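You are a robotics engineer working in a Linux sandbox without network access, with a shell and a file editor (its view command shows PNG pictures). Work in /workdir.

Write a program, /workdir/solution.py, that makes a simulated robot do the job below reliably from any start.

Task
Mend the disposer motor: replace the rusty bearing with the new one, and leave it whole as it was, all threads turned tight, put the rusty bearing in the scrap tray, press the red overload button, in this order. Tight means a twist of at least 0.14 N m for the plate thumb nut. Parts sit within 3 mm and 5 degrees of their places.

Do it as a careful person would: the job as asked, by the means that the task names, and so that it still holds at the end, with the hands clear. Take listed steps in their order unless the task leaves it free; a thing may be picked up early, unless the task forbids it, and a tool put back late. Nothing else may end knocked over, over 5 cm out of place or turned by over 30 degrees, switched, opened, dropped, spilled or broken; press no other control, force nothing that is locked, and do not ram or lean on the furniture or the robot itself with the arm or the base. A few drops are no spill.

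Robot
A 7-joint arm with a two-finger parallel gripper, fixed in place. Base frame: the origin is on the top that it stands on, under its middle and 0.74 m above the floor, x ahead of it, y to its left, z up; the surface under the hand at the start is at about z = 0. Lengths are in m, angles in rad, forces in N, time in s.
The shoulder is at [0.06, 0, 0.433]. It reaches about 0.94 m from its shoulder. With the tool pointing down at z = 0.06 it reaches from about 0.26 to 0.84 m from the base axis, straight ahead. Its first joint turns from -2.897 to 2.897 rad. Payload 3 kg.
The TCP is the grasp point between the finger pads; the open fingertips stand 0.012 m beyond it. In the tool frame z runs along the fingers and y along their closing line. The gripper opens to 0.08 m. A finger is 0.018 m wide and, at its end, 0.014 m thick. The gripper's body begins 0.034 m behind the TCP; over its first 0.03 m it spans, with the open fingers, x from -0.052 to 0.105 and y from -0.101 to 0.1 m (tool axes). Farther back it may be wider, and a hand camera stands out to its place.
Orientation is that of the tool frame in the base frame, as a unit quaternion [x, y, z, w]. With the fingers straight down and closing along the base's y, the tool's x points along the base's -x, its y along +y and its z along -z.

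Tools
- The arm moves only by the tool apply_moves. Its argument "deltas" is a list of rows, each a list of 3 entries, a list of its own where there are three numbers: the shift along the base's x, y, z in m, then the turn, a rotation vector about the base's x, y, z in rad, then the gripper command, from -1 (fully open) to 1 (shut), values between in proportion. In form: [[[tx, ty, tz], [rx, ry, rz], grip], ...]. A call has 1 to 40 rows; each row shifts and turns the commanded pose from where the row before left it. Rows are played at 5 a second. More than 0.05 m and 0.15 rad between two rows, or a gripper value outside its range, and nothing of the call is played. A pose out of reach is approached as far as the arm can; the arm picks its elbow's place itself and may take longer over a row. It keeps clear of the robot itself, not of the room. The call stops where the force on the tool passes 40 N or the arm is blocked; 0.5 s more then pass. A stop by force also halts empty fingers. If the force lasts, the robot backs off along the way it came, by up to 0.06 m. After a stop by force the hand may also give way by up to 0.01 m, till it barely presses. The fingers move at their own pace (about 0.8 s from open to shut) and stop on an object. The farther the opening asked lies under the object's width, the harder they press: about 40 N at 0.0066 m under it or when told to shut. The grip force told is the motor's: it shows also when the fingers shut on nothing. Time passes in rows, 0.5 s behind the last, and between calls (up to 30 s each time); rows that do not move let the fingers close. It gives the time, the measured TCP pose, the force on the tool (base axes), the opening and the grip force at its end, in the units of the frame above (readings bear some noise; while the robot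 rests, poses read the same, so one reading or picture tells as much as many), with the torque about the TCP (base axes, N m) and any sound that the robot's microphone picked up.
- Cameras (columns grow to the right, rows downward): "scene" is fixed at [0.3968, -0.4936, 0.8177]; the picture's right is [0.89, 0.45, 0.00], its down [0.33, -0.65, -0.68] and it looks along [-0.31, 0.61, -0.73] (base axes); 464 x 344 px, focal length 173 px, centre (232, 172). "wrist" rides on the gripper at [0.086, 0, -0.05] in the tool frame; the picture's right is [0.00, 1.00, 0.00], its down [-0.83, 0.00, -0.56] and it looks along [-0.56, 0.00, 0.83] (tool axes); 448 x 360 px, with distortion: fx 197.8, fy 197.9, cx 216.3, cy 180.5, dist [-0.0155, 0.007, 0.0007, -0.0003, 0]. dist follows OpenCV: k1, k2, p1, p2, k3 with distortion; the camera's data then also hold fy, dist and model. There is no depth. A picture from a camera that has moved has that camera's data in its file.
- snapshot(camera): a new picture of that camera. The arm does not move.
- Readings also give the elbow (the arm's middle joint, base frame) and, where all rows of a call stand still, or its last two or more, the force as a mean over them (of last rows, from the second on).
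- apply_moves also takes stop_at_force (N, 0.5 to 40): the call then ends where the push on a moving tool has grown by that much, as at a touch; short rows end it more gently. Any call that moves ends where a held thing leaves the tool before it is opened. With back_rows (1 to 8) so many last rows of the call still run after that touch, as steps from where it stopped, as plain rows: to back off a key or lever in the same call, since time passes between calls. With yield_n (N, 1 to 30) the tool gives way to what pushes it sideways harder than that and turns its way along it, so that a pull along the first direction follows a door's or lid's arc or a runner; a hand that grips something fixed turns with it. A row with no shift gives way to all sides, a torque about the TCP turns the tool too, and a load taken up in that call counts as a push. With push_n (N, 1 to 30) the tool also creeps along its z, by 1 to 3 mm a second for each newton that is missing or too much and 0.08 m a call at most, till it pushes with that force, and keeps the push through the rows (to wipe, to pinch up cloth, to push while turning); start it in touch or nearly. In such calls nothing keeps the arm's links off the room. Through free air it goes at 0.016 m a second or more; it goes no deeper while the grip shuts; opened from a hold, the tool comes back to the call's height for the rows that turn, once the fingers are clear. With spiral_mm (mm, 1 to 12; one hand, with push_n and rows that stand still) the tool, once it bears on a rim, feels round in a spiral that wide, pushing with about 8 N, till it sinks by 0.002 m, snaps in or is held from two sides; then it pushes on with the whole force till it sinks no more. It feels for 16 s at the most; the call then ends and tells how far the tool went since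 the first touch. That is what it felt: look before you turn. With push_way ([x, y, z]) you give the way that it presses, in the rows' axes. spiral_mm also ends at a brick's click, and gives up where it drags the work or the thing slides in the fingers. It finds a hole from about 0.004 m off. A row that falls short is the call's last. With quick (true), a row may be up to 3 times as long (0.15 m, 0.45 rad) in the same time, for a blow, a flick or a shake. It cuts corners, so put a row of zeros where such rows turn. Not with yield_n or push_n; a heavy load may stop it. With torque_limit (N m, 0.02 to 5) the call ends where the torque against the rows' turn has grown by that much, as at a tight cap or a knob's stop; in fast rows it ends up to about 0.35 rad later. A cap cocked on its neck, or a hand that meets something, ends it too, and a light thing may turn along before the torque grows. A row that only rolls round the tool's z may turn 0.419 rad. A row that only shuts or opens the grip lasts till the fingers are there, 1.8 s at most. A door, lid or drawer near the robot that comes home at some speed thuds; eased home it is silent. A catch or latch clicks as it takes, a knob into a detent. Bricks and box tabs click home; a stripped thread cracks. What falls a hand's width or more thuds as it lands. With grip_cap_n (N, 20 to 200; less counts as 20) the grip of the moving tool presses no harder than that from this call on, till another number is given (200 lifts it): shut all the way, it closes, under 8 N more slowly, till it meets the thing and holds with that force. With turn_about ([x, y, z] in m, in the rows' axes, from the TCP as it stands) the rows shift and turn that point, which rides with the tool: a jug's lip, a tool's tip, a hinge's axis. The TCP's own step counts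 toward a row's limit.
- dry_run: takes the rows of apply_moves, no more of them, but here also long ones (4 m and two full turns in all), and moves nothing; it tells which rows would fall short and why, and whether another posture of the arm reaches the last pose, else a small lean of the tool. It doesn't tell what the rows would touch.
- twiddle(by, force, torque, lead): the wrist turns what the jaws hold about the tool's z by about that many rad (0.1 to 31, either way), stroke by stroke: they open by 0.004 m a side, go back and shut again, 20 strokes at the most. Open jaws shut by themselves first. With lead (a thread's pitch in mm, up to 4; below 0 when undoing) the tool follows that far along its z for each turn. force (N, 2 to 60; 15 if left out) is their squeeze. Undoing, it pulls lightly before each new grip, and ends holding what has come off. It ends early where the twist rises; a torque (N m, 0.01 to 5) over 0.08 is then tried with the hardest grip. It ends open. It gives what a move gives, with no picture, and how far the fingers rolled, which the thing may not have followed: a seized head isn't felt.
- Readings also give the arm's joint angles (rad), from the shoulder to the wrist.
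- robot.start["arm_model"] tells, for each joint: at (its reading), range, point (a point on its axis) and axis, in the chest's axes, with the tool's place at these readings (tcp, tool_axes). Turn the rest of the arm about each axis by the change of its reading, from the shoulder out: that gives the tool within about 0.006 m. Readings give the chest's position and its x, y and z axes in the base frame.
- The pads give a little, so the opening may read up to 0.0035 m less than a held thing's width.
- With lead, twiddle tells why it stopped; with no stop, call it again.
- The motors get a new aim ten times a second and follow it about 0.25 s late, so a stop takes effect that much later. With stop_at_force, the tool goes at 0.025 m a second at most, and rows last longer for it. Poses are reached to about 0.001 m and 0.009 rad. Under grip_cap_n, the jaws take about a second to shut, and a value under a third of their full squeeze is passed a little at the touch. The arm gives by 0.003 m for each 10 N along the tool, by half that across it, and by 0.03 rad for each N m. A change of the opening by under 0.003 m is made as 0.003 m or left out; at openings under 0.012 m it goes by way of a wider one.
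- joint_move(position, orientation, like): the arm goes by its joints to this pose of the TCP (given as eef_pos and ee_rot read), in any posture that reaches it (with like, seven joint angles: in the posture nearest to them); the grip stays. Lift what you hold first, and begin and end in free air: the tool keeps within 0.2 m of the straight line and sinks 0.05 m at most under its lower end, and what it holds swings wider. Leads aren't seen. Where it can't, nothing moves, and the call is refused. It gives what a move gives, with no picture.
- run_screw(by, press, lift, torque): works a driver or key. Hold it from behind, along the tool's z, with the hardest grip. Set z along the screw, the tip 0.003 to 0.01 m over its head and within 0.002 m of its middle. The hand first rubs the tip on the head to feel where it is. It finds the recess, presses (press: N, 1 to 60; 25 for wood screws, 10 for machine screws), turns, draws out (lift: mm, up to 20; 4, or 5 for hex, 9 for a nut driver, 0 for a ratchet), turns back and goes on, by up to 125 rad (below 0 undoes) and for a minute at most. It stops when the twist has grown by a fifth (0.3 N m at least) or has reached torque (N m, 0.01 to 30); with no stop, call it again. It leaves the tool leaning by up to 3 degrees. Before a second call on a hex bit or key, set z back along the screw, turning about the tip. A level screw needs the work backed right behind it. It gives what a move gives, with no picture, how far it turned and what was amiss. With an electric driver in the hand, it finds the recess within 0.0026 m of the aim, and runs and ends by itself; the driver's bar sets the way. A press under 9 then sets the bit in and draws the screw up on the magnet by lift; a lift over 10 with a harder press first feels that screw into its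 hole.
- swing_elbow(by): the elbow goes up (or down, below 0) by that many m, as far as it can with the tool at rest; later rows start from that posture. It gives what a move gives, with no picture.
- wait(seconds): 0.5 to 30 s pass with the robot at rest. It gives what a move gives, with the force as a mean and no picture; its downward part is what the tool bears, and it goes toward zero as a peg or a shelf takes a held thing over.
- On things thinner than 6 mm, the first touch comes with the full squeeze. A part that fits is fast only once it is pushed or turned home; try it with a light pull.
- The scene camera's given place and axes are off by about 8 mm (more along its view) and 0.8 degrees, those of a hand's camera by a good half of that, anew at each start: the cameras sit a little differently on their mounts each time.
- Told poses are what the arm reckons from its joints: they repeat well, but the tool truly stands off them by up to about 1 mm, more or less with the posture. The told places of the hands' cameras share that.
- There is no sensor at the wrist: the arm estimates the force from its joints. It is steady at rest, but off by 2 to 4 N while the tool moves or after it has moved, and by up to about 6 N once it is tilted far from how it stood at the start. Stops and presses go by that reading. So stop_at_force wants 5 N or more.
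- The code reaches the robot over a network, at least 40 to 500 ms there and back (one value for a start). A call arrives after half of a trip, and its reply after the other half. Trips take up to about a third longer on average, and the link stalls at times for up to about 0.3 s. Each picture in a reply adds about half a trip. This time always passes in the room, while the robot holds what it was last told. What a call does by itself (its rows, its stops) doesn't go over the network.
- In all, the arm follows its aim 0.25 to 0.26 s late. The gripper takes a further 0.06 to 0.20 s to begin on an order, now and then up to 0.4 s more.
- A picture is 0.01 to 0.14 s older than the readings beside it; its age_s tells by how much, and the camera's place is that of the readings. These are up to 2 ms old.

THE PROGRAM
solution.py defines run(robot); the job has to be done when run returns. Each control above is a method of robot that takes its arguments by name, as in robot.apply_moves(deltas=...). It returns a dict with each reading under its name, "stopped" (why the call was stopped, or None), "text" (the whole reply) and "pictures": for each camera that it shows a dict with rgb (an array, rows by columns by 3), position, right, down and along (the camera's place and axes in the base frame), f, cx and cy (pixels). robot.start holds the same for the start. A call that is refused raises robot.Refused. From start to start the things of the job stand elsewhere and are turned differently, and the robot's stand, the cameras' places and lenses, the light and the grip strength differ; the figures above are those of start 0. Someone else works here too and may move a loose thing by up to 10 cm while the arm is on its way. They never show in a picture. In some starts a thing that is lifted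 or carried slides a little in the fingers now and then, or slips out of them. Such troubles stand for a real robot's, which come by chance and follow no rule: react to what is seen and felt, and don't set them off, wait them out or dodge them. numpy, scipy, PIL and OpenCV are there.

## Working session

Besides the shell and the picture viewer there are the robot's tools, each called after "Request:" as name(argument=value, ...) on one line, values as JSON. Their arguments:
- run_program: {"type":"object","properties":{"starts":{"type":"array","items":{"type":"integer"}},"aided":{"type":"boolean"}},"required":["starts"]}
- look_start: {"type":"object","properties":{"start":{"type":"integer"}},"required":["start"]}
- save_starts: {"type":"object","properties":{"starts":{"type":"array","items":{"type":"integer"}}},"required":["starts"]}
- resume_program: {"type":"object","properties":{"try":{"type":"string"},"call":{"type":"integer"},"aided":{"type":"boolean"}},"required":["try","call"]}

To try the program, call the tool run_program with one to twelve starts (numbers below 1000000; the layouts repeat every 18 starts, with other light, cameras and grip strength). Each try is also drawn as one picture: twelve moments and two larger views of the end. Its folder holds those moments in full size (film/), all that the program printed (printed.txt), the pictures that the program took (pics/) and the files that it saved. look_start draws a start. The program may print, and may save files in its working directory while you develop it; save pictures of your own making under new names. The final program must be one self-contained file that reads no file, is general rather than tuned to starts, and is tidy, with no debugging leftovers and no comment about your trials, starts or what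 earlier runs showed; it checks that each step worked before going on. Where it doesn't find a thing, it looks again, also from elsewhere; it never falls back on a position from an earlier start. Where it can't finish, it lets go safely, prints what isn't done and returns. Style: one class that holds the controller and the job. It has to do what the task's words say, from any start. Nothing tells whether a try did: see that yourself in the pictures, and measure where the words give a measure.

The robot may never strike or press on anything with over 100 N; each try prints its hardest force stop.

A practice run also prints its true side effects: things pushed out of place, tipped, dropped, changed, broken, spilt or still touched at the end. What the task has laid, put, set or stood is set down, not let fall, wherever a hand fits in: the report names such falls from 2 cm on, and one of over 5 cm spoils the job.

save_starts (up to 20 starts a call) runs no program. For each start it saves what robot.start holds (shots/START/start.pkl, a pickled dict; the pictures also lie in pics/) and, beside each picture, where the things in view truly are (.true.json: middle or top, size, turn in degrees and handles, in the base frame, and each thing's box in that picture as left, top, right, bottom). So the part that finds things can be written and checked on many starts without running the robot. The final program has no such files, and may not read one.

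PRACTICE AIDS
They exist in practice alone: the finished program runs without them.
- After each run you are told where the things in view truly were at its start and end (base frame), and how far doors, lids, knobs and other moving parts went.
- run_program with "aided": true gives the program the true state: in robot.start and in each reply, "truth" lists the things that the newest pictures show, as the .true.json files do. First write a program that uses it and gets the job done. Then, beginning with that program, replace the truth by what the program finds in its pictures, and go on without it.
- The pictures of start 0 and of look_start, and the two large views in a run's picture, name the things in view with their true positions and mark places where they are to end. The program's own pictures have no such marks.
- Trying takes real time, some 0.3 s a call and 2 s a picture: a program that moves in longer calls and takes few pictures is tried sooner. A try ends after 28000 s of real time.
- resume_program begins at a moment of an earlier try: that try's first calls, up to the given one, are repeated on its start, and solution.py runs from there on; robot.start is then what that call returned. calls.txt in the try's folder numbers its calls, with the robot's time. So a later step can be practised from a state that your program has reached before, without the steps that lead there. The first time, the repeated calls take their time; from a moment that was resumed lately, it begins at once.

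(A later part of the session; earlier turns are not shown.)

View /tmp/a.png

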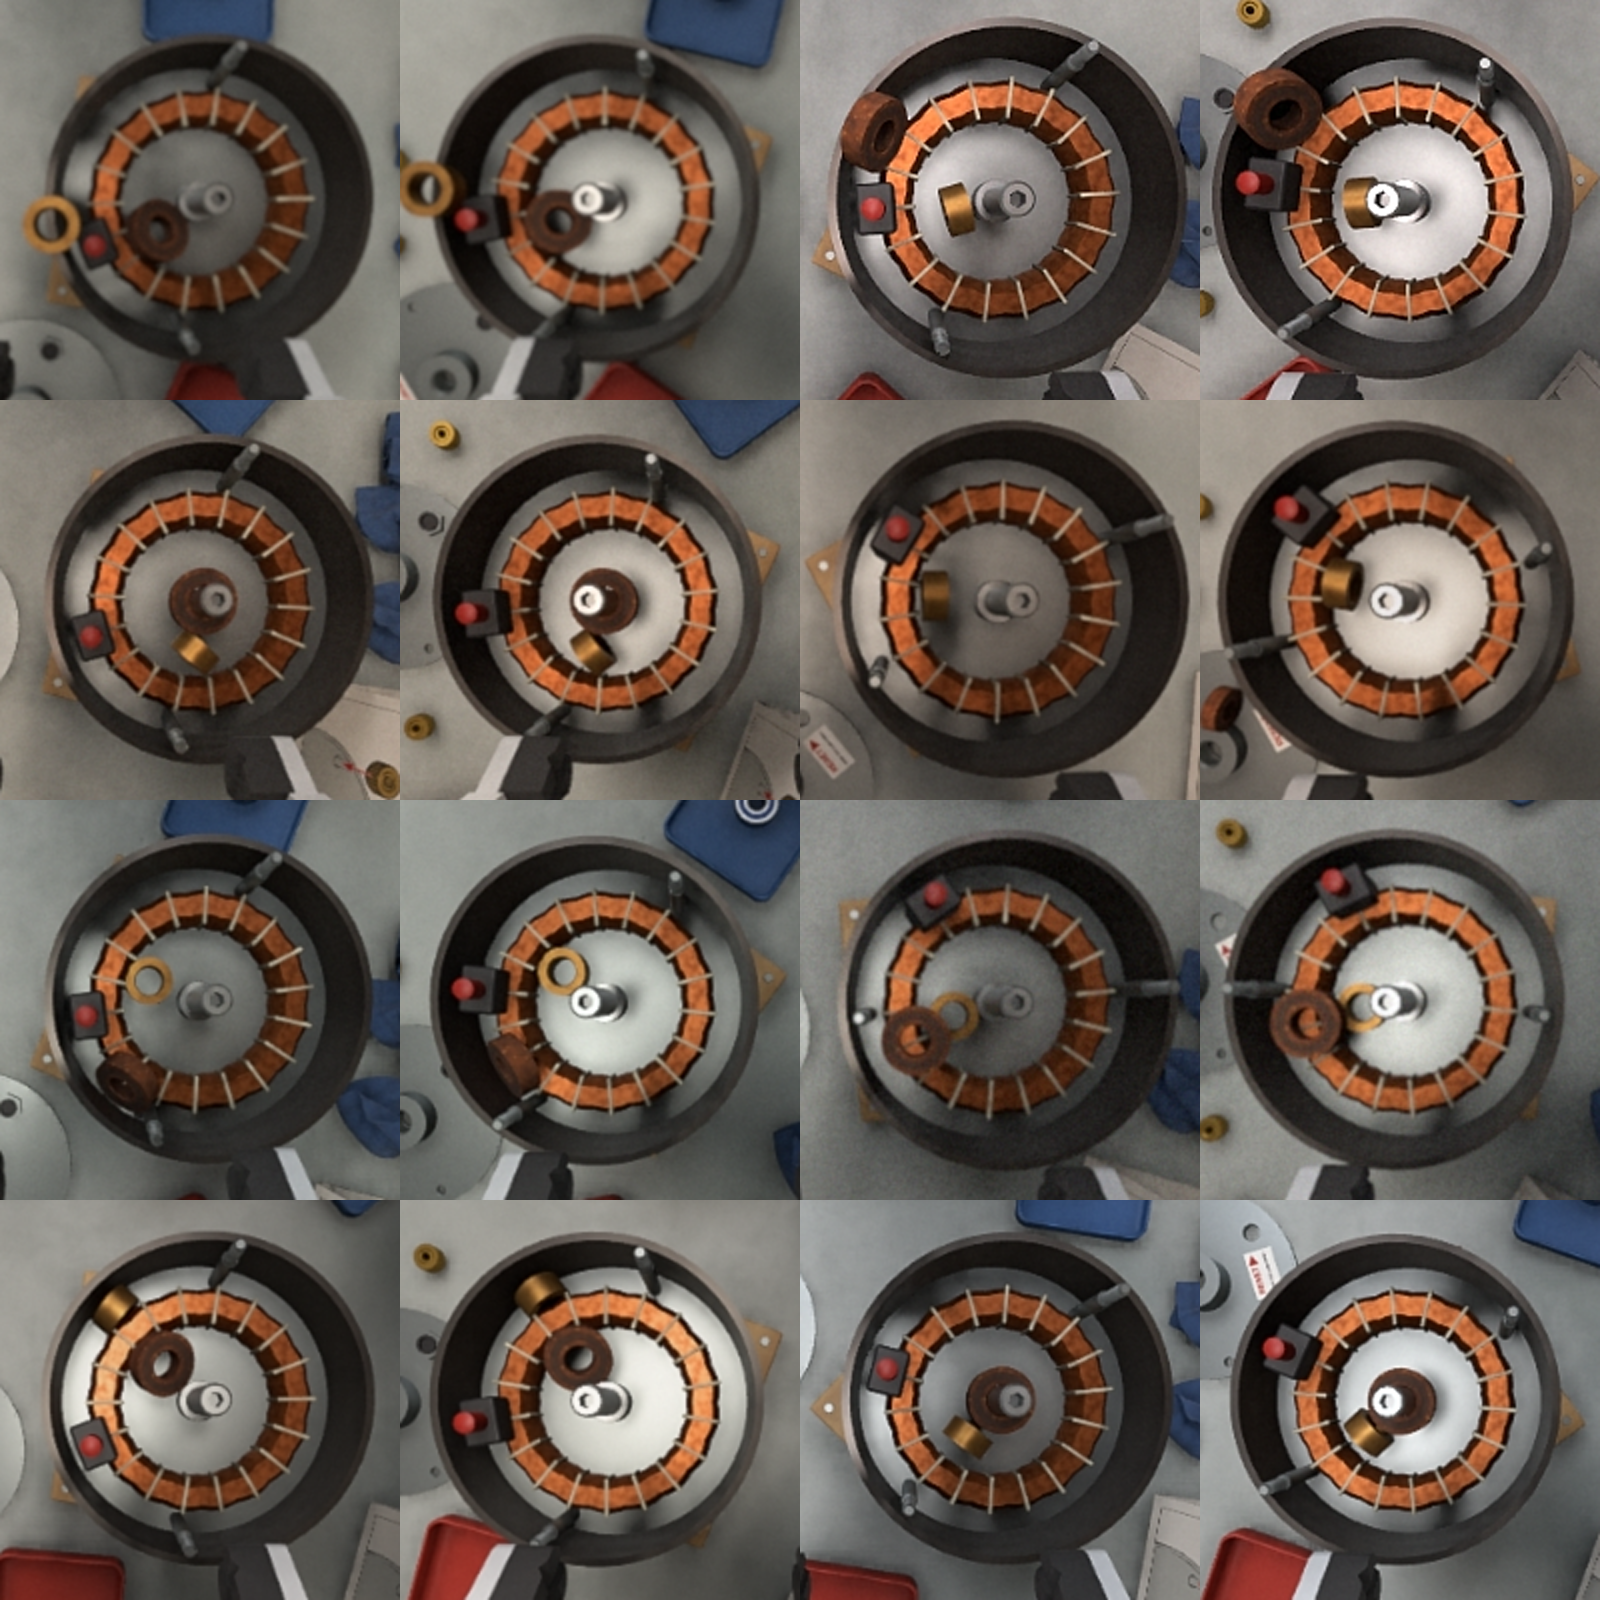

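```bash
cd /workdir; cat build.sh; wc -l src/*.py tracer.py; cat src/00_head.py src/10_motion.py
```

```text
#!/bin/bash
# build.sh [dev|final] [extra file]
cd /workdir
if [ "$1" = final ]; then cat src/*.py > solution.py; else cat src/*.py tracer.py $2 > solution.py; fi
python3 -m py_compile solution.py && wc -l solution.py
  113 src/00_head.py
  215 src/10_motion.py
  200 src/20_vision.py
  307 src/30_find.py
   73 src/35_lost.py
  163 src/40_hold.py
  242 src/50_job.py
   67 tracer.py
 1380 total
"""Mends the disposer motor: swaps its bearing, closes it, scraps the old bearing, resets it."""

import cv2
import numpy as np
from scipy.optimize import least_squares
from scipy.spatial.transform import Rotation

# Hue, its spread (degrees) and least saturation.
COLOURS = {
    "red": (0, 10, 0.45),
    "rust": (18, 12, 0.35),
    "bronze": (36, 10, 0.42),
    "brass": (44, 10, 0.42),
    "blue": (218, 20, 0.3),
}
EDGE_NOISE = 1.0

# Shapes, in metres from the middle of their underside. Circles are (x, y, z, radius), boxes are
# level rectangles (x0, x1, y0, y1, z), solids are upright cylinders (x, y, low, high, radius) that
# hide what lies behind them, and spots are coloured rings (x, y, z, radius, colour).
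BEARING = {
    "circles": [(0, 0, 0.011, 0.0175), (0, 0, 0.011, 0.015), (0, 0, 0.011, 0.0105),
                (0, 0, 0.011, 0.008), (0, 0, 0, 0.0175)],
    "solids": [(0, 0, 0, 0.0107, 0.0172)],
    "width": 0.035, "height": 0.011, "grasp": 0.0138,
}
PARTS = {
    "nut": {
        "circles": [(0, 0, 0.0117, 0.0105), (0, 0, 0.0107, 0.0033), (0, 0, 0.002, 0.0107)],
        "solids": [(0, 0, 0.002, 0.0104, 0.0103)],
        "spots": [(0, 0, 0.0117, 0.008, "brass")],
        "width": 0.0213, "height": 0.012, "grasp": 0.0142,
    },
    "collar": {
        "circles": [(0, 0, 0.012, 0.013), (0, 0, 0.012, 0.008), (0, 0, 0, 0.013)],
        "solids": [(0, 0, 0, 0.0117, 0.0127)],
        "spots": [(0, 0, 0.012, 0.0105, "bronze")],
        "width": 0.026, "height": 0.012, "grasp": 0.014,
    },
    "rusty bearing": dict(BEARING, spots=[(0, 0, 0.011, 0.0162, "rust")],
                          circles=[(0, 0, 0.011, 0.0175), (0, 0, 0.011, 0.008), (0, 0, 0, 0.0175)]),
    "new bearing": dict(BEARING, spots=[(0, 0, 0.011, 0.0128, "blue")]),
    "plate": {
        "circles": [(0, 0, 0.004, 0.081), (0, 0, 0.019, 0.023), (0, 0, 0.019, 0.0111),
                    (0, 0, 0.004, 0.023), (0.03, -0.052, 0.004, 0.007), (-0.026, 0.052, 0.0094, 0.0082)],
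        "boxes": [(-0.026, 0.014, -0.064, -0.04, 0.0043)],
        "solids": [(0, 0, 0.004, 0.0185, 0.0225)],
        "spots": [(0.0065, -0.0465, 0.0043, 0.001, "red")],
        "width": 0.0448, "height": 0.019, "grasp": 0.0175, "keyed": True,
    },
}
BUTTON = np.array([0.03, -0.052, 0.159])
BUTTON_TRAVEL = 0.004
HOUSING = {
    "circles": [],
    "boxes": [(-0.095, 0.095, -0.09, 0.09, 0.017)],
    "solids": [(0, 0, 0.017, 0.149, 0.0805), (0.03, -0.052, 0.15, 0.1585, 0.005)],
    "spots": [(*BUTTON, 0.002, "red")],
    "keyed": True,
}
OPEN_TOP = [(0, 0, 0.15, 0.081), (0, 0, 0.15, 0.077), (0, 0, 0.166, 0.0065), (*BUTTON, 0.005)]
STUD, POST_TOP = 0.069, 0.166
SEATS = {
    "bearing": np.array([0, 0, 0.126]),
    "collar": np.array([0, 0, 0.137]),
    "plate": np.array([0, 0, 0.15]),
    "near stud": np.array([-STUD, 0, 0.154]),
    "far stud": np.array([STUD, 0, 0.154]),
}
MOTOR_RADIUS, MOTOR_HEIGHT, BOARD_TOP = 0.081, 0.17, 0.017
TRAY_FLOOR, SCRAP_RIM = 0.004, 0.022
FLOORS = (0.0, TRAY_FLOOR, BOARD_TOP, 0.154)
THREAD_PITCH, THREAD_RUN = 0.001, 0.006
TIGHT_TORQUE = 0.18

# The robot: its shoulder axis, its stand's plate, and boxes round the hand in the tool frame.
SHOULDER = np.array([0.06, 0.0])
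STAND = np.array([[-0.2, -0.13, 0.07], [0.146, 0.213, 0.1]])
HAND = [((-0.022, -0.101, -0.07), (0.022, 0.101, -0.034)),
        ((-0.031, -0.101, -0.105), (0.031, 0.101, -0.07)),
        ((-0.052, -0.03, -0.09), (-0.03, 0.03, -0.045)),
        ((0.078, -0.013, -0.072), (0.105, 0.013, -0.046)),
        ((-0.045, -0.045, -0.26), (0.045, 0.045, -0.105))]
FINGERTIP, FINGER_HALF_WIDTH, FINGER_THICKNESS, SPARE_GAP = 0.012, 0.009, 0.014, 0.014
CAMERA_LEAN = 0.57
WRIST_TURN = (-1.5, 3.25)
STROKE = (-2.9, 1.2)
TRANSIT, NEAREST, MARGIN = 0.215, 0.315, 0.007


class MotorMender:
    """The arm's controller, its eyes and the job."""

    def __init__(self, robot):
        self.robot = robot
        self.state = robot.start
        self.gap = robot.start["finger_gap"]
        self.mount = np.zeros(6)
        self.calibrated = False
        self.motor = None
        self.fitted = {"bearing": "rusty bearing", "collar": "collar", "plate": "plate",
                       "near stud": "nut", "far stud": "nut"}
        self.lying = []
        self.held = None
        self.hold = None
        self.way_up = []
        self.tray = None
        self.bench = None
        self.hand = np.vstack([
            np.stack(np.meshgrid(*[np.linspace(a, b, int((b - a) / 0.02) + 2) for a, b in zip(*box)]),
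                     -1).reshape(-1, 3) for box in HAND])
        self.follow_arm()

    # ------------------------------------------------------------------ the arm
    # A stance is [x, y, z, yaw, lean]: at yaw 0 the camera is on the base's side of the fingers,
    # and a lean above 0 raises the camera's side.

    @staticmethod
    def attitude(yaw, lean):
        return Rotation.from_euler("ZY", [yaw, lean + np.pi])

    @staticmethod
    def polar(point):
        x, y = np.asarray(point)[:2] - SHOULDER
        return np.hypot(x, y), np.arctan2(y, x)

    @staticmethod
    def heading(angle):
        return np.array([np.cos(angle), np.sin(angle)])

    @property
    def tcp(self):
        return np.array(self.state["eef_pos"], float)

    @property
    def tool(self):
        return Rotation.from_quat(self.state["ee_rot"])

    def follow_arm(self):
        """Takes the measured pose for the commanded one."""
        axes = self.tool.as_matrix()
        yaw = np.arctan2(-axes[0, 1], axes[1, 1])
        by_joint = self.polar(self.tcp)[1] - self.state["joint angles"][6]
        yaw += 2 * np.pi * np.round((by_joint - yaw) / (2 * np.pi))
        self.aim = np.r_[self.tcp, yaw, np.arctan2(axes[2, 0], -axes[2, 2])]
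        self.aim_turn = self.tool

    def wrist_yaws(self, point, yaws=np.arange(0, 6.28, 0.1)):
        """Those of the yaws, give or take whole turns, that the wrist can take at the point."""
        base = self.polar(point)[1] + WRIST_TURN[0]
        turned = base + (np.asarray(yaws, float) - base) % (2 * np.pi)
        return [yaw for yaw in turned if yaw - base < WRIST_TURN[1] - WRIST_TURN[0]]

    def grip(self):
        return float(np.clip(1 - self.gap / 0.04, -1, 1))

    def rows(self, path, step, twist=0.14):
        rows, stance, turn = [], self.aim, self.aim_turn
        for goal in path:
            change = np.asarray(goal) - stance
            count = int(max(np.linalg.norm(change[:3]) / step, np.linalg.norm(change[3:]) / twist)) + 1
            for k in range(1, count + 1):
                following = self.attitude(*(stance + change * k / count)[3:])
                rows.append([(change[:3] / count).tolist(), (following * turn.inv()).as_rotvec().tolist(), self.grip()])
                turn = following
            stance = np.asarray(goal)
        return rows

    def reachable(self, path):
        rows = self.rows(path, 0.04)
        if len(rows) > 40:
            rows = self.rows(path, 0.12, 0.6)
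        return len(rows) <= 40 and "fall short" not in self.robot.dry_run(deltas=rows)["text"]

    def play(self, rows, **options):
        """Plays rows; tells whether they all ran. Raises when the held part is lost."""
        whole = True
        for first in range(0, len(rows), 40):
            self.state = self.robot.apply_moves(deltas=rows[first:first + 40], **options)
            if self.state["stopped"] or "out of reach" in self.state["text"]:
                whole = False
                break
        if not whole:
            self.follow_arm()
        if self.held and not self.gripping(self.held):
            raise RuntimeError(f"the {self.held} slipped out of the fingers")
        return whole

    def still(self, count):
        return [[[0, 0, 0], [0, 0, 0], self.grip()]] * count

    def glide(self, *path, step=0.04, **options):
        """Moves through the stances; tells whether it got to the last."""
        if self.held:
            step = min(step, 0.025)
        if not self.play(self.rows(path, step, 0.1 if self.held else 0.14) + self.still(1), **options):
            return False
        self.aim = np.array(path[-1], float)
        self.aim_turn = self.attitude(*self.aim[3:])
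        return True

    def go(self, *path, step=0.04):
        if not self.glide(*path, step=step):
            raise RuntimeError(f"the arm was stopped on its way: {self.state['stopped'] or 'out of reach'}")

    def at_height(self, z):
        return np.r_[self.aim[:2], z, self.aim[3:]]

    def settle(self, tolerance=0.0004):
        """Nudges the tool until its measured pose agrees with the commanded one."""
        for _ in range(3):
            shift = self.aim[:3] - self.tcp
            turn = (self.aim_turn * self.tool.inv()).as_rotvec()
            if np.linalg.norm(shift[:2]) < tolerance and abs(shift[2]) < 0.001 and np.linalg.norm(turn) < 0.008:
                return
            self.play([[(0.8 * shift).tolist(), (0.8 * turn).tolist(), self.grip()]] + self.still(1))

    def touch(self, z, force=7, step=0.003):
        """Goes to the height unless something is in the way; tells whether it touched."""
        stance = self.at_height(z)
        touched = not self.glide(stance, step=step, stop_at_force=force)
        if touched:
            self.aim[3:] = stance[3:]
        return touched

    def roll(self, joint):
        """Rolls the hand about its own axis until the last joint reads this much; returns the turn."""
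        change = self.state["joint angles"][6] - joint
        count = int(abs(change) / 0.35) + 1
        turn = self.aim_turn.apply([0, 0, -change / count])
        if not self.play([[[0, 0, 0], turn.tolist(), self.grip()]] * count + self.still(1)):
            raise RuntimeError("the wrist was stopped in a turn")
        self.aim[3] += change
        self.aim_turn = Rotation.from_rotvec(count * turn) * self.aim_turn
        return abs(change)

    def straighten(self):
        """Brings the elbow back over the arm's line if it has wandered to one side."""
        if abs(self.state["joint angles"][2]) > 0.5:
            self.state = self.robot.swing_elbow(by=0.2)
            self.follow_arm()

    def jaws(self, gap):
        if gap > 0:
            self.held = None
        self.gap = min(gap, 0.08)
        self.play(self.still(3 if gap else 4))

    def gripping(self, name):
        return -0.0035 < self.state["finger_gap"] - PARTS[name]["width"] < 0.002

    def clearance(self, stance):
        """The room between the hand at a stance and the motor, the stand or the bench."""
        points = self.attitude(*stance[3:]).apply(self.hand) + stance[:3]
        inward = self.heading(self.polar(stance)[1])
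        wrist = self.attitude(*stance[3:]).apply([0, 0, -0.207]) + stance[:3] - np.r_[0.088 * inward, 0]
        points = np.vstack([points, wrist, stance[:3] - (0, 0, FINGERTIP)])
        girth = np.zeros(len(points))
        girth[-2] = 0.06
        wide = np.linalg.norm(points[:, :2] - self.motor[:2], axis=1) - MOTOR_RADIUS
        wide[-1] -= MOTOR_RADIUS if self.held == "plate" else 0.03
        high = points[:, 2] - MOTOR_HEIGHT
        to_motor = np.hypot(np.maximum(wide, 0), np.maximum(high, 0)) - girth
        to_stand = np.linalg.norm(np.maximum(np.maximum(STAND[0] - points, points - STAND[1]), 0), axis=1) - girth
        return min(to_motor.min(), to_stand.min() + 0.9 * MARGIN, points[:-1, 2].min() - 0.003)

    def clear_path(self, path, room):
        for start, end in zip(path, path[1:]):
            count = int(max(np.linalg.norm((end - start)[:3]) / 0.015, np.abs(end - start)[3:].max() / 0.15)) + 2
            if any(self.clearance(s) < room for s in np.linspace(start, end, count)):
                return False
        return True

    def route(self, stance):
        """The way to a stance: straight where that is clear, else over the motor and round the base."""
        stance = np.asarray(stance, float)
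        line = np.linspace(self.aim, stance, 12)
        radii = [self.polar(s)[0] for s in line]
        if min(radii) >= min(NEAREST, radii[0], radii[-1]) - 0.003 and self.clear_path([self.aim, stance], 0.025):
            return [stance]
        (r0, a0), (r1, a1) = self.polar(self.aim), self.polar(stance)
        line[:, 2] = np.linspace(max(self.aim[2], TRANSIT), max(stance[2], TRANSIT), len(line))
        for s, r, a in zip(line, np.linspace(r0, r1, len(line)), np.linspace(a0, a1, len(line))):
            s[:2] = SHOULDER + r * self.heading(a)
        return [*line[[0, 3, 6, 9, 11]], stance]

    def travel(self, stance):
        self.go(*self.route(stance))

    def go_down(self, stances, hover):
        """Goes to just short of the first of the stances that the arm can get to; returns that stance."""
        for stance in stances:
            radius, angle = self.polar(stance)
            near = stance + (0, 0, hover, 0, 0)
            detours = ((0.16, 0), (0.12, 0), (0.12, -0.5), (0.12, 0.5)) * int(radius < NEAREST)
            for height, swing in ((TRANSIT, 0), *detours):
                entry = SHOULDER + max(radius, NEAREST) * self.heading(angle + swing)
                way = [np.r_[entry, max(TRANSIT, near[2]), near[3:]],
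                       np.r_[near[:2], max(height, near[2]), near[3:]], near]
                if self.clear_path([*way, stance], MARGIN) and self.reachable([*self.route(way[0]), *way, stance]):
                    self.travel(way[0])
                    self.way_up = way[::-1]
                    if self.reachable([*way[1:], stance]) and self.glide(*way[1:]):
                        return stance
                    self.rise()
        raise RuntimeError("the hand finds no way down to the place")

    def rise(self):
        """Goes up to the height of travel, by the way that the hand came down if there is one."""
        way = [stance for stance in self.way_up if stance[2] > self.aim[2] - 0.005]
        if way:
            self.go(self.at_height(way[0][2]), *way)
        elif self.aim[2] < TRANSIT - 0.003:
            self.go(self.at_height(TRANSIT))
        self.way_up = []

    def look(self):
        view = self.develop(self.robot.snapshot(camera="wrist")["pictures"]["wrist"], self.state["finger_gap"])
        view["tool"] = self.tool.as_matrix()
        return view

    def look_down(self, point, height=0.37):
        """A view from straight over a point, or from as near to that as the arm gets."""
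        radius, angle = self.polar(point)
        place = SHOULDER + np.clip(radius + 0.045, 0.3, 0.62) * self.heading(angle)
        self.travel([*place, height, angle, CAMERA_LEAN])
        return self.look()
```

```bash
cd /workdir; cat src/20_vision.py src/30_find.py
```

```text
    # ------------------------------------------------------------------ pictures

    @staticmethod
    def develop(picture, gap=0.08):
        """A picture with its colour cast removed, as Lab and as hue and saturation."""
        rgb = picture["rgb"].astype(np.float32) / 255
        soft = cv2.GaussianBlur(rgb, (0, 0), 1.5)[::3, ::3].reshape(-1, 3)
        top = soft.max(1)
        grey = soft[(top > 0.15) & (top < 0.95) & (top - soft.min(1) < 0.3 * top)]
        if len(grey) > 200:
            rgb = rgb / np.median(grey / grey.mean(1, keepdims=True), axis=0).astype(np.float32)
        rgb = np.clip(rgb, 0, 1)
        hsv = cv2.cvtColor(cv2.GaussianBlur(rgb, (0, 0), 0.7), cv2.COLOR_RGB2HSV)
        return {
            "lab": cv2.GaussianBlur(cv2.cvtColor(rgb, cv2.COLOR_RGB2Lab), (0, 0), 0.6),
            "hsv": hsv,
            "axes": Rotation.from_matrix(
                np.column_stack([picture[k] for k in ("right", "down", "along")])).as_matrix(),
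            "origin": np.array(picture["position"], float),
            "focal": (picture["f"], picture.get("fy", picture["f"])),
            "centre": (picture["cx"], picture["cy"]),
            "dist": picture.get("dist", np.zeros(5)),
            "gap": gap,
        }

    def camera(self, view, mount=None):
        """The camera's true place and axes: the told ones with the mount's error taken out."""
        if view["gap"] is None:
            return view["origin"], view["axes"]
        mount = self.mount if mount is None else mount
        return (view["origin"] + view["axes"] @ mount[:3],
                view["axes"] @ Rotation.from_rotvec(mount[3:]).as_matrix())

    def project(self, view, points, mount=None):
        origin, axes = self.camera(view, mount)
        local = (np.asarray(points) - origin) @ axes
        depth = np.maximum(local[..., 2], 1e-4)
        x, y = np.clip(local[..., 0] / depth, -3, 3), np.clip(local[..., 1] / depth, -3, 3)
        k1, k2, p1, p2, k3 = view["dist"]
        rr = x * x + y * y
        scale = 1 + rr * (k1 + rr * (k2 + rr * k3))
        u = x * scale + 2 * p1 * x * y + p2 * (rr + 2 * x * x)
        v = y * scale + 2 * p2 * x * y + p1 * (rr + 2 * y * y)
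        return np.stack([u, v], -1) * view["focal"] + view["centre"]

    @staticmethod
    def in_sight(view, pixels):
        """Which pixels lie inside the picture and clear of the fingers."""
        rows, cols = view["lab"].shape[:2]
        u, v = pixels[..., 0], pixels[..., 1]
        seen = (u > 3) & (u < cols - 4) & (v > 3) & (v < rows - 4)
        if view["gap"] is not None:
            x = np.abs(u - view["centre"][0]) / view["focal"][0]
            y = (v - view["centre"][1]) / view["focal"][1]
            inner = 5 * view["gap"]
            fingers = (y > 0.28) & (x > inner - 0.07) & (x < inner + 0.24 + 1.3 * (y - 0.28))
            seen &= ~fingers & (y < 0.78)
        return seen

    @staticmethod
    def sample(image, pixels):
        """The image's values at these pixels, interpolated."""
        flat = pixels.reshape(-1, 2).astype(np.float32)
        count = len(flat)
        flat = np.resize(flat, (count // 1024 + 1, 1024, 2))
        values = cv2.remap(image, flat, None, cv2.INTER_LINEAR, borderMode=cv2.BORDER_REPLICATE)
        return values.reshape(-1, *image.shape[2:])[:count].reshape(pixels.shape[:-1] + image.shape[2:])

    @staticmethod
    def tint(view, colour):
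        """How well each pixel has the named colour, from 0 to 1."""
        hue, spread, least = COLOURS[colour]
        h, s, v = cv2.split(view["hsv"])
        off = np.abs((h - hue + 180) % 360 - 180)
        return (np.clip((spread - off) / 5 + 1, 0, 1) * np.clip((s - least) / 0.12 + 1, 0, 1)
                * np.clip(v / 0.05 - 1, 0, 1)).astype(np.float32)

    # ------------------------------------------------------------------ outlines

    @staticmethod
    def outline(shape):
        """Points along a shape's edges and the edges' directions, in the shape's frame."""
        points, tangents = [], []
        for x, y, z, radius in shape["circles"]:
            angle = np.linspace(0, 2 * np.pi, int(np.clip(radius * 3500, 28, 130)), endpoint=False)
            cos, sin = np.cos(angle), np.sin(angle)
            points.append(np.column_stack([x + radius * cos, y + radius * sin, z + 0 * cos]))
            tangents.append(np.column_stack([-sin, cos, 0 * cos]))
        for x0, x1, y0, y1, z in shape.get("boxes", ()):
            corners = np.array([[x0, y0, z], [x1, y0, z], [x1, y1, z], [x0, y1, z]])
            for start, side in zip(corners, np.roll(corners, -1, 0) - corners):
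                length = np.linalg.norm(side)
                share = np.linspace(0.07, 0.93, int(np.clip(length * 400, 8, 30)))
                points.append(start + share[:, None] * side)
                tangents.append(np.tile(side / length, (len(share), 1)))
        return np.vstack(points), np.vstack(tangents)

    @staticmethod
    def turn(pose):
        """The rotation of a pose [x, y, z, yaw, tilt about x, tilt about y]."""
        return (Rotation.from_rotvec([pose[4], pose[5], 0]) * Rotation.from_euler("z", pose[3])).as_matrix()

    def placed(self, pose, points):
        return np.asarray(points) @ self.turn(pose).T + pose[:3]

    def edges(self, view, shape, pose, mount=None, held=False):
        """The outline points that the view can show, with their pixels and the normals there."""
        points, tangents = self.outline(shape)
        eye = (self.camera(view, mount)[0] - pose[:3]) @ self.turn(pose)
        seen = np.ones(len(points), bool)
        slope = (eye - points)[:, :2] / np.maximum(eye[2] - points[:, 2:], 1e-4)
        for x, y, low, high, radius in shape["solids"]:
            first = np.maximum(low - points[:, 2], 0.0003)
            last = high - points[:, 2]
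            offset = points[:, :2] - (x, y)
            rise = np.clip(-(offset * slope).sum(1) / ((slope ** 2).sum(1) + 1e-9), first, last)
            seen &= (last < first) | (np.linalg.norm(offset + slope * rise[:, None], axis=1) > radius)
        pixels = self.project(view, self.placed(pose, points), mount)
        along = self.project(view, self.placed(pose, points + 1e-4 * tangents), mount) - pixels
        normals = along[:, ::-1] * (1, -1) / (np.linalg.norm(along, axis=1, keepdims=True) + 1e-12)
        if held:
            seen &= (np.abs(normals[:, 1]) > 0.45) | (np.hypot(*points[:, :2].T) < 0.4 * view["gap"])
        else:
            seen &= self.in_sight(view, pixels)
        return points[seen], pixels[seen], normals[seen]

    def contrast(self, view, pixels, normals, reach):
        """The colour step across each pixel along its normal, per pixel of distance."""
        step = self.sample(view["lab"], pixels + reach * normals) - self.sample(view["lab"], pixels - reach * normals)
        return np.linalg.norm(step, axis=-1) / (2 * reach)

    def snap(self, view, shape, pose, spread, step, held=False):
        """The pose, shifted within the spread, at which the outline lies best on the picture's edges."""
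        points, _, normals = self.edges(view, shape, pose, held=held)
        if len(points) < 12:
            return pose
        thin = slice(None, None, len(points) // 220 + 1)
        points, normals = self.placed(pose, points[thin]), normals[thin]
        ticks = [np.arange(-int(s / step), int(s / step) + 1) * step for s in spread]
        shifts = np.stack(np.meshgrid(*ticks), -1).reshape(-1, 3)
        if held:
            shifts = shifts @ view["tool"].T
        pixels = self.project(view, points + shifts[:, None])
        score = np.tanh(self.contrast(view, pixels, normals, 1.0) / 4).mean(1)
        return pose + np.r_[shifts[np.argmax(score)], 0, 0, 0]

    def measure(self, view, shape, pose, reach, mount=None, held=False):
        """For each outline point, the nearest clear edge of the picture along its normal."""
        points, pixels, normals = self.edges(view, shape, pose, mount, held)
        if not len(points):
            return points, pixels, normals, np.zeros(0)
        offsets = np.arange(-reach - 0.5, reach + 0.6, 0.5)
        across = pixels[:, None] + offsets[:, None] * normals[:, None]
        steps = self.contrast(view, across, normals[:, None], 0.6)
        peak = (steps[:, 1:-1] >= steps[:, :-2]) & (steps[:, 1:-1] > steps[:, 2:])
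        merit = peak * np.tanh(steps[:, 1:-1] / 8) * np.exp(-0.5 * (offsets[1:-1] / (0.6 * reach)) ** 2)
        index = np.arange(len(points))
        best = merit.argmax(1)
        before, top, after = (steps[index, best + k] for k in range(3))
        exact = offsets[best + 1] + 0.25 * np.clip((after - before) / (2 * top - before - after + 1e-6), -1, 1)
        weight = peak[index, best] * np.clip((top - 0.8) / 2.5, 0, 1)
        return points, pixels + exact[:, None] * normals, normals, weight

    def fit(self, views, shape, pose, slack, reaches=(3, 2, 1.5, 1.5), mount_slack=np.zeros(6), held=False):
        """Fits a shape's pose, and the camera's mount if that has slack, to the edges in the views.

        Returns the pose, the mount and the share of the outline that lies on an edge.
        """
        start = np.r_[pose, self.mount]
        slack = np.r_[slack, mount_slack]
        basis = np.eye(12)
        if held:
            tool = views[0]["tool"]
            basis[:3, :3], basis[4:6, 4:6] = tool, tool[:2, :2]
        basis = (basis * slack)[:, slack > 0]
        unknown = np.zeros(basis.shape[1])
        share = 0.0
        for reach in reaches:
            state = start + basis @ unknown
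            found = [self.measure(view, shape, state[:6], reach, state[6:], held) for view in views]
            weight = np.concatenate([f[3] for f in found])
            if len(weight) < 12:
                return pose, self.mount, 0.0

            def misses(values):
                trial = start + basis @ values
                return np.concatenate([
                    ((self.project(view, self.placed(trial[:6], f[0]), trial[6:]) - f[1]) * f[2]).sum(1)
                    for view, f in zip(views, found)])

            miss = misses(unknown)
            slopes = np.column_stack([(misses(unknown + 0.01 * e) - miss) / 0.01 for e in np.eye(len(unknown))])
            for _ in range(6):
                firm = weight / (1 + (miss / (0.22 * reach)) ** 2) / EDGE_NOISE ** 2
                change = -np.linalg.solve(slopes.T @ (firm[:, None] * slopes) + np.eye(len(unknown)),
                                          slopes.T @ (firm * miss) + unknown)
                unknown, miss = unknown + change, miss + slopes @ change
            share = float(np.mean(weight * (np.abs(miss) < 0.7)))
        state = start + basis @ unknown
        return state[:6], state[6:], share
    # ------------------------------------------------------------------ finding things

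    def plan_view(self, view, centre, half, z, cell):
        """The pixels of a level square grid round the centre, and the grid's points."""
        ticks = np.arange(-int(half / cell), int(half / cell) + 1) * cell
        x, y = np.meshgrid(centre[0] + ticks, centre[1] + ticks)
        points = np.stack([x, y, np.full_like(x, z)], -1)
        return self.project(view, points).astype(np.float32), points

    def round_places(self, view, shape, centre, radius, floor, count):
        """The places where the shape's top circles fit the picture's edges best."""
        circles = [c for c in shape["circles"] if c[:2] == (0, 0)]
        z = circles[0][2]
        radii = [c[3] for c in circles if abs(c[2] - z) < 0.0015]
        origin = self.camera(view)[0]
        cell = max(radius / 170, 0.8 * (origin[2] - floor - z) / view["focal"][0], max(radii) / 40)
        pixels, points = self.plan_view(view, centre, radius + max(radii), floor + z, cell)
        lab = cv2.GaussianBlur(self.sample(view["lab"], pixels), (0, 0), 0.8)
        gy, gx = np.gradient(lab, axis=(0, 1))
        norm = self.in_sight(view, pixels) / ((gx * gx + gy * gy).sum(-1) + 1.5 ** 2)
        ticks = np.arange(-int(max(radii) / cell) - 3, int(max(radii) / cell) + 4)
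        x, y = np.meshgrid(ticks, ticks)
        ring = sum(np.exp(-0.5 * (np.hypot(x, y) - r / cell) ** 2) for r in radii)
        angle = 2 * np.arctan2(y, x)
        score = sum(cv2.filter2D((field * norm).astype(np.float32), -1, ring * wave / ring.sum(),
                                 borderType=cv2.BORDER_CONSTANT)
                    for field, wave in (((gx * gx - gy * gy).sum(-1), np.cos(angle)),
                                        (2 * (gx * gy).sum(-1), np.sin(angle))))
        if not shape.get("keyed"):
            spot = shape["spots"][0]
            band = np.exp(-0.5 * (np.hypot(x, y) - spot[3] / cell) ** 2)
            tint = self.sample(self.tint(view, spot[4]), pixels)
            score *= 0.5 + cv2.filter2D(tint, -1, band / band.sum())
        score[np.linalg.norm(points[..., :2] - centre[:2], axis=-1) > radius] = 0
        peaks = np.argwhere((score == cv2.dilate(score, np.ones((9, 9)))) & (score > 0.04))
        peaks = sorted(peaks, key=lambda p: -score[tuple(p)])[:count]
        return [points[tuple(p)][:2] for p in peaks]

    def colour_match(self, view, shape, poses):
        """How well the shape's coloured spots are matched at each pose."""
        x, y, z, radius, colour = shape["spots"][0]
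        angle = np.linspace(0, 2 * np.pi, 24, endpoint=False)
        ring = np.column_stack([x + radius * np.cos(angle), y + radius * np.sin(angle), z + 0 * angle])
        pixels = self.project(view, [self.placed(pose, ring) for pose in poses])
        return self.sample(self.tint(view, colour), pixels).mean(1)

    def evenness(self, view, shape, pose):
        """How much of the colour on a round part's top depends on nothing but the distance from its axis."""
        *_, z, radius = shape["circles"][0]
        angle = np.linspace(0, 2 * np.pi, 24, endpoint=False)
        radii = np.linspace(0.1, 1.0, 12)[:, None] * radius
        points = np.stack([radii * np.cos(angle), radii * np.sin(angle), z + 0 * radii * angle], -1)
        lab = self.sample(view["lab"], self.project(view, self.placed(pose, points)))
        return float(lab.mean(1).var(0).sum() / (lab.reshape(-1, 3).var(0).sum() + 1.0))

    def behind_motor(self, view, points):
        """Which of the points on the bench the motor hides from the camera."""
        origin = self.camera(view)[0]
        hidden = False
        for z in np.linspace(0, MOTOR_HEIGHT, 10):
            ray = points[..., :2] + (origin[:2] - points[..., :2]) * z / origin[2]
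            hidden = hidden | (np.linalg.norm(ray - self.motor[:2], axis=-1) < MOTOR_RADIUS + 0.01)
        return hidden & (points[..., 2] < 0.1) & (origin[2] > MOTOR_HEIGHT)

    def best_turn(self, view, shape, pose):
        """The pose turned so that the shape's off-centre marks lie on the picture's."""
        points, tangents = self.outline(dict(shape, circles=[c for c in shape["circles"] if c[:2] != (0, 0)]))
        poses = [np.r_[pose[:3], yaw, 0, 0] for yaw in np.arange(-np.pi, np.pi, 0.035)]
        pixels = self.project(view, [self.placed(p, points) for p in poses])
        along = self.project(view, [self.placed(p, points + 1e-4 * tangents) for p in poses]) - pixels
        normals = along[..., ::-1] * (1, -1) / (np.linalg.norm(along, axis=-1, keepdims=True) + 1e-12)
        edge = (np.tanh(self.contrast(view, pixels, normals, 1.5) / 3) * self.in_sight(view, pixels)).mean(1)
        return poses[int(np.argmax(edge + 0.3 * self.colour_match(view, shape, poses)))]

    def sightings(self, view, shape, centre, radius, floor=0.0, count=4):
        """Poses of the shape near the centre in a view, each with its quality, the best first."""
        keyed = shape.get("keyed", False)
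        rough = 0.003 if self.calibrated and view["gap"] is not None else 0.012
        found = []
        for place in self.round_places(view, shape, centre, radius, floor, count):
            pose = np.r_[place, floor, 0, 0, 0]
            if keyed:
                pose = self.best_turn(view, shape, pose)
                pose = self.snap(view, shape, pose, (rough, rough, rough), rough / 3)
            pose, _, share = self.fit([view], shape, pose, [0.004, 0.004, rough, 0.05 * keyed, 0, 0])
            match = self.colour_match(view, shape, [pose])[0]
            shown = self.in_sight(view, self.project(view, self.placed(pose, self.outline(shape)[0]))).mean()
            if share > 0.35 and match > 0.25 and shown > 0.55 and (keyed or not self.behind_motor(view, pose[:3])):
                evenness = 1.0 if keyed else self.evenness(view, shape, pose)
                found.append((share * min(1.0, match + 0.6) * min(1.0, evenness + 0.35), pose))
        return sorted(found, key=lambda item: -item[0])

    def motor_shape(self):
        """The motor with the parts that are on it now."""
        shape = {key: list(value) if isinstance(value, list) else value for key, value in HOUSING.items()}
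        shape["boxes"] = list(HOUSING["boxes"])
        if "plate" not in self.fitted:
            shape["circles"] += OPEN_TOP
            return shape
        for seat in ("plate", "near stud", "far stud"):
            if seat in self.fitted:
                part, (x, _, z) = PARTS[self.fitted[seat]], SEATS[seat]
                shape["circles"] += [(c[0] + x, c[1], c[2] + z, c[3]) for c in part["circles"]]
                shape["boxes"] += [(*b[:4], b[4] + z) for b in part.get("boxes", ())]
                shape["solids"] += [(s[0] + x, s[1], s[2] + z, s[3] + z, s[4]) for s in part["solids"]]
        return shape

    def seat(self, name):
        return self.placed(self.motor, SEATS[name])

    def find_motor(self):
        """Finds the motor in the first pictures, else by looking all round, and goes over it."""
        pictures = self.robot.start["pictures"]

        def views():
            yield self.develop(pictures["wrist"], self.state["finger_gap"])
            yield self.develop(pictures["scene"], None)
            for height, lean in ((0.4, 0.0), (0.36, 0.3)):
                self.go(self.at_height(height))
                for turn in (0.0, 1.5, 3.0, -1.5):
                    if self.glide(np.r_[self.aim[:3], self.polar(self.aim)[1] + turn, lean]):
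                        yield self.look()

        shape = self.motor_shape()
        for view in views():
            for _, pose in self.sightings(view, shape, SHOULDER, 0.72, count=6)[:2]:
                if self.polar(pose)[0] < 0.3:
                    continue
                self.motor = pose
                self.go(self.at_height(min(self.aim[2], 0.4)))
                above = self.look_down(pose[:2] - 0.04 * self.heading(self.polar(pose)[1]))
                seen = self.sightings(above, shape, pose, 0.15)
                if seen and seen[0][0] > 0.5:
                    self.motor = seen[0][1] * (1, 1, 0, 1, 0, 0)
                    self.mount[2] += seen[0][1][2]
                    return above
        raise RuntimeError("the motor was not found")

    def calibrate(self):
        """Finds how the hand camera truly sits, from views of the motor with the hand turned and shifted."""
        shape = self.motor_shape()
        marks, rough_mount = self.outline(shape)[0][::10], self.mount
        for _ in range(3):
            angle = self.polar(self.motor)[1]
            views, pixels = [], []
            for turn, side, z in ((-1.4, 0.045, 0.25), (-0.3, -0.045, 0.23), (0.8, 0.0, 0.215),
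                                  (1.9, 0.045, 0.23), (3.0, -0.045, 0.25)):
                place = self.motor[:2] + side * self.heading(angle + np.pi / 2)
                self.travel([*place, z, angle + turn, 0])
                view = self.look()
                seen = self.sightings(view, shape, self.motor, 0.13, count=2)
                if seen:
                    pose = self.fit([view], shape, seen[0][1], [0.005, 0.005, 0.005, 0.03, 0.02, 0.02])[0]
                    views.append(view)
                    pixels.append(self.project(view, self.placed(pose, marks)))
                    self.motor = pose * (1, 1, 0, 1, 0, 0)
            if len(views) < 4:
                continue

            def misses(values):
                points = self.placed(np.r_[values[:2], 0, values[2], 0, 0], marks)
                return np.concatenate([(self.project(view, points, values[3:]) - seen).ravel()
                                       for view, seen in zip(views, pixels)] + [values[3:] / 0.005])

            guess = least_squares(misses, np.r_[self.motor[[0, 1, 3]], np.zeros(6)], loss="cauchy", x_scale=0.01).x
            self.mount = guess[3:]
            pose, self.mount, share = self.fit(
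                views, shape, np.r_[guess[:2], 0, guess[2], 0, 0], [0.005, 0.005, 0, 0.03, 0.002, 0.002],
                mount_slack=np.repeat([0.005, 0.01], 3))
            if share > 0.55:
                self.motor, self.calibrated = pose * (1, 1, 0, 1, 0, 0), True
                return
            self.mount = rough_mount
        raise RuntimeError("the hand camera could not be calibrated on the motor")

    def check_motor(self, view, keep=False):
        """Measures the motor's place again; tells whether it still stands where it stood."""
        shape = self.motor_shape()
        pose, _, share = self.fit([view], shape, self.motor, [0.002, 0.002, 0.0005, 0.01, 0, 0], (4, 2.5, 1.5, 1.5))
        if share > 0.45:
            if not keep or np.linalg.norm((pose - self.motor)[:2]) > 0.0025:
                self.motor = pose * (1, 1, 0, 1, 0, 0)
            return True
        for height in (None, 0.33, 0.4):
            if height:
                view = self.look_down(self.motor, height)
            seen = self.sightings(view, shape, self.motor, 0.2)
            if seen and seen[0][0] > 0.4:
                self.motor = seen[0][1] * (1, 1, 0, 1, 0, 0)
                return False
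        raise RuntimeError("the motor is not where it stood and was not found again")

    def find_tray(self, view, centre, radius):
        """The middle and the rim of the red scrap tray in a view, or None."""
        cell = 0.002
        pixels, points = self.plan_view(view, centre, radius + 0.09, SCRAP_RIM - 0.004, cell)
        red = (self.sample(self.tint(view, "red"), pixels) > 0.5) & self.in_sight(view, pixels)
        red = cv2.morphologyEx(red.astype(np.uint8), cv2.MORPH_OPEN, np.ones((3, 3)))
        for contour in cv2.findContours(red, cv2.RETR_EXTERNAL, cv2.CHAIN_APPROX_SIMPLE)[0]:
            box = cv2.minAreaRect(contour)
            if cv2.contourArea(contour) * cell ** 2 > 0.007 and 0.09 < min(box[1]) * cell <= max(box[1]) * cell < 0.16:
                corners = points[0, 0, :2] + cv2.boxPoints(box) * cell
                return {"middle": corners.mean(0),
                        "rim": np.linspace(corners, np.roll(corners, 1, 0), 20).reshape(-1, 2)}
        return None

    def map_bench(self, views):
        """Maps how far each place on the bench is from its edge and from the things on it."""
        cell = 0.004
        plain, covered, slopes = 0, 0, []
        for view in views:
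            pixels, points = self.plan_view(view, self.motor, 0.56, 0.0, cell)
            origin = self.camera(view)[0]
            seen = self.in_sight(view, pixels) & (np.linalg.norm(points - origin, axis=-1) < 0.75)
            seen &= ~self.behind_motor(view, points)
            lab = self.sample(view["lab"], pixels)
            odd = (np.hypot(lab[..., 1], lab[..., 2]) > 9) | (lab[..., 0] < 0.45 * np.median(lab[seen][:, 0]))
            gy, gx = np.gradient(cv2.GaussianBlur(lab[..., 0], (0, 0), 1.0))
            even = cv2.erode((seen & ~odd).astype(np.uint8), np.ones((9, 9))) > 0
            slopes.append(np.column_stack([points[even][:, :2], gx[even], gy[even]]))
            plain = plain | (seen & ~odd)
            covered = covered | (seen & odd)
        points = points[..., :2]
        covered = cv2.morphologyEx(covered.astype(np.uint8), cv2.MORPH_OPEN, np.ones((2, 2)))
        on_bench = [self.motor[:2]] + [item["pose"][:2] for item in self.lying]
        on_bench += [self.tray["middle"]] if self.tray else []
        inside = np.full(covered.shape, np.inf)
        for normal, offset in self.bench_edges(np.vstack(slopes), np.array(on_bench + [np.zeros(2)])):
            inside = np.minimum(inside, offset - points @ normal)
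        unknown = cv2.morphologyEx(covered, cv2.MORPH_OPEN, np.ones((4, 4))) * (inside > 0)
        for place, size in zip(on_bench, (0.16, 0.11, 0.11)):
            unknown[np.linalg.norm(points - place, axis=-1) < size] = 0
        covered = cv2.morphologyEx(covered, cv2.MORPH_CLOSE, cv2.getStructuringElement(cv2.MORPH_ELLIPSE, (17, 17)))
        room, elbow_room = (cv2.distanceTransform(free.astype(np.uint8), cv2.DIST_L2, 5) * cell
                            for free in ((plain > 0) & (covered == 0), unknown == 0))
        kept = np.s_[::2, ::2]
        self.bench = {"points": points[kept].reshape(-1, 2), "room": room[kept].ravel(),
                      "elbow room": elbow_room[kept].ravel(), "inside": inside[kept].ravel()}

    @staticmethod
    def bench_edges(slopes, on_bench):
        """Long, sharp, straight lines that leave the given places well on one side."""
        best = []
        for angle in np.radians(np.arange(0, 360, 0.5)):
            normal = np.array([np.cos(angle), np.sin(angle)])
            least = (on_bench @ normal).max() + 0.1
            bins = np.round((slopes[:, :2] @ normal - least) / 0.004).astype(int) + 6
            kept = (bins >= 0) & (bins < 130)
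            total = np.bincount(bins[kept], np.tanh(slopes[kept, 2:] @ normal / 0.8), 130)
            score = np.abs(total[4:-4] - (total[:-8] + total[8:]) / 2)
            best.append((score.max(), normal, least + (score.argmax() - 2) * 0.004))
        edges = []
        for score, normal, offset in sorted(best, key=lambda line: -line[0]):
            if score > 100 and all(normal @ other < 0.7 for other, _ in edges):
                edges.append((normal, offset))
        return edges

    def free_spots(self, name):
        """Places on the bench for a part, the best first: near the motor, in easy reach, clear of everything."""
        points = self.bench["points"]
        half = MOTOR_RADIUS if name == "plate" else 0.025
        reach = np.linalg.norm(points - SHOULDER, axis=1)
        away = np.linalg.norm(points - self.motor[:2], axis=1)
        sideways = np.abs((points - self.motor[:2]) @ self.heading(self.polar(self.motor)[1] + np.pi / 2))
        room = np.minimum(self.bench["room"], self.bench["inside"] - 0.005) - half
        cost = (np.abs(away - 0.215) + 0.3 * np.abs(reach - 0.5) + 3 * np.maximum(0.34 - reach, 0)
                - 0.7 * np.minimum(self.bench["inside"] - half, 0.07)
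                - np.minimum(self.bench["elbow room"], 0.2) - 2 * np.minimum(sideways, 0.14))
        taken = [(item["pose"][:2], item["name"]) for item in self.lying]
        if name != "plate":
            if self.fitted.get("plate") and "new bearing" not in self.fitted.values():
                taken += [(spot, "plate") for spot in self.free_spots("plate")[:1]]
            cost += sum(0.4 * np.linalg.norm(points - place, axis=1) for place, other in taken if other == "plate")
        for place, other in taken:
            size = MOTOR_RADIUS if other == "plate" else 0.025
            room = np.minimum(room, np.linalg.norm(points - place, axis=1) - size - half)
        usable = (room > 0.006) & (reach > 0.3) & (reach < 0.72) & (away > 0.19) & (self.bench["elbow room"] > 0.11)
        spots = []
        for spot in points[usable][np.argsort((cost - 3 * np.minimum(room, 0.02))[usable])]:
            if len(spots) < 6 and all(np.linalg.norm(spot - other) > 0.04 for other in spots):
                yaws = self.wrist_yaws(spot, np.arange(0, 6.28, 0.4))
                if any(self.clearance(np.r_[spot, PARTS[name]["grasp"], yaw, 0]) > 0.02 for yaw in yaws):
                    spots.append(spot)
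        return spots

    def survey(self):
        """Finds the motor, the scrap tray, the new bearing and room to lay parts down."""
        views = [self.find_motor()]
        outward = self.heading(self.polar(self.motor)[1])
        views.append(self.look_down(self.motor[:2] + 0.14 * outward))
        views.append(self.look_down(self.motor[:2] - 0.24 * outward))
        self.calibrate()
        for view in views:
            self.tray = self.find_tray(view, self.motor, 0.5) or self.tray
        spare = {"name": "new bearing", "pose": np.r_[self.motor[:2] - 0.24 * outward, 0, 0, 0, 0]}
        seen = [s for view in views for s in self.sightings(view, PARTS["new bearing"], self.motor, 0.42, count=10)]
        quality, pose = max(seen, key=lambda s: s[0], default=(0, None))
        if quality > 0.5:
            spare["pose"] = pose
        else:
            self.search(spare)
        spare["pose"][2] = TRAY_FLOOR
        self.lying = [spare]
        self.map_bench(views)
        if not self.free_spots("plate"):
            raise RuntimeError("there is no room on the bench for the plate")
```

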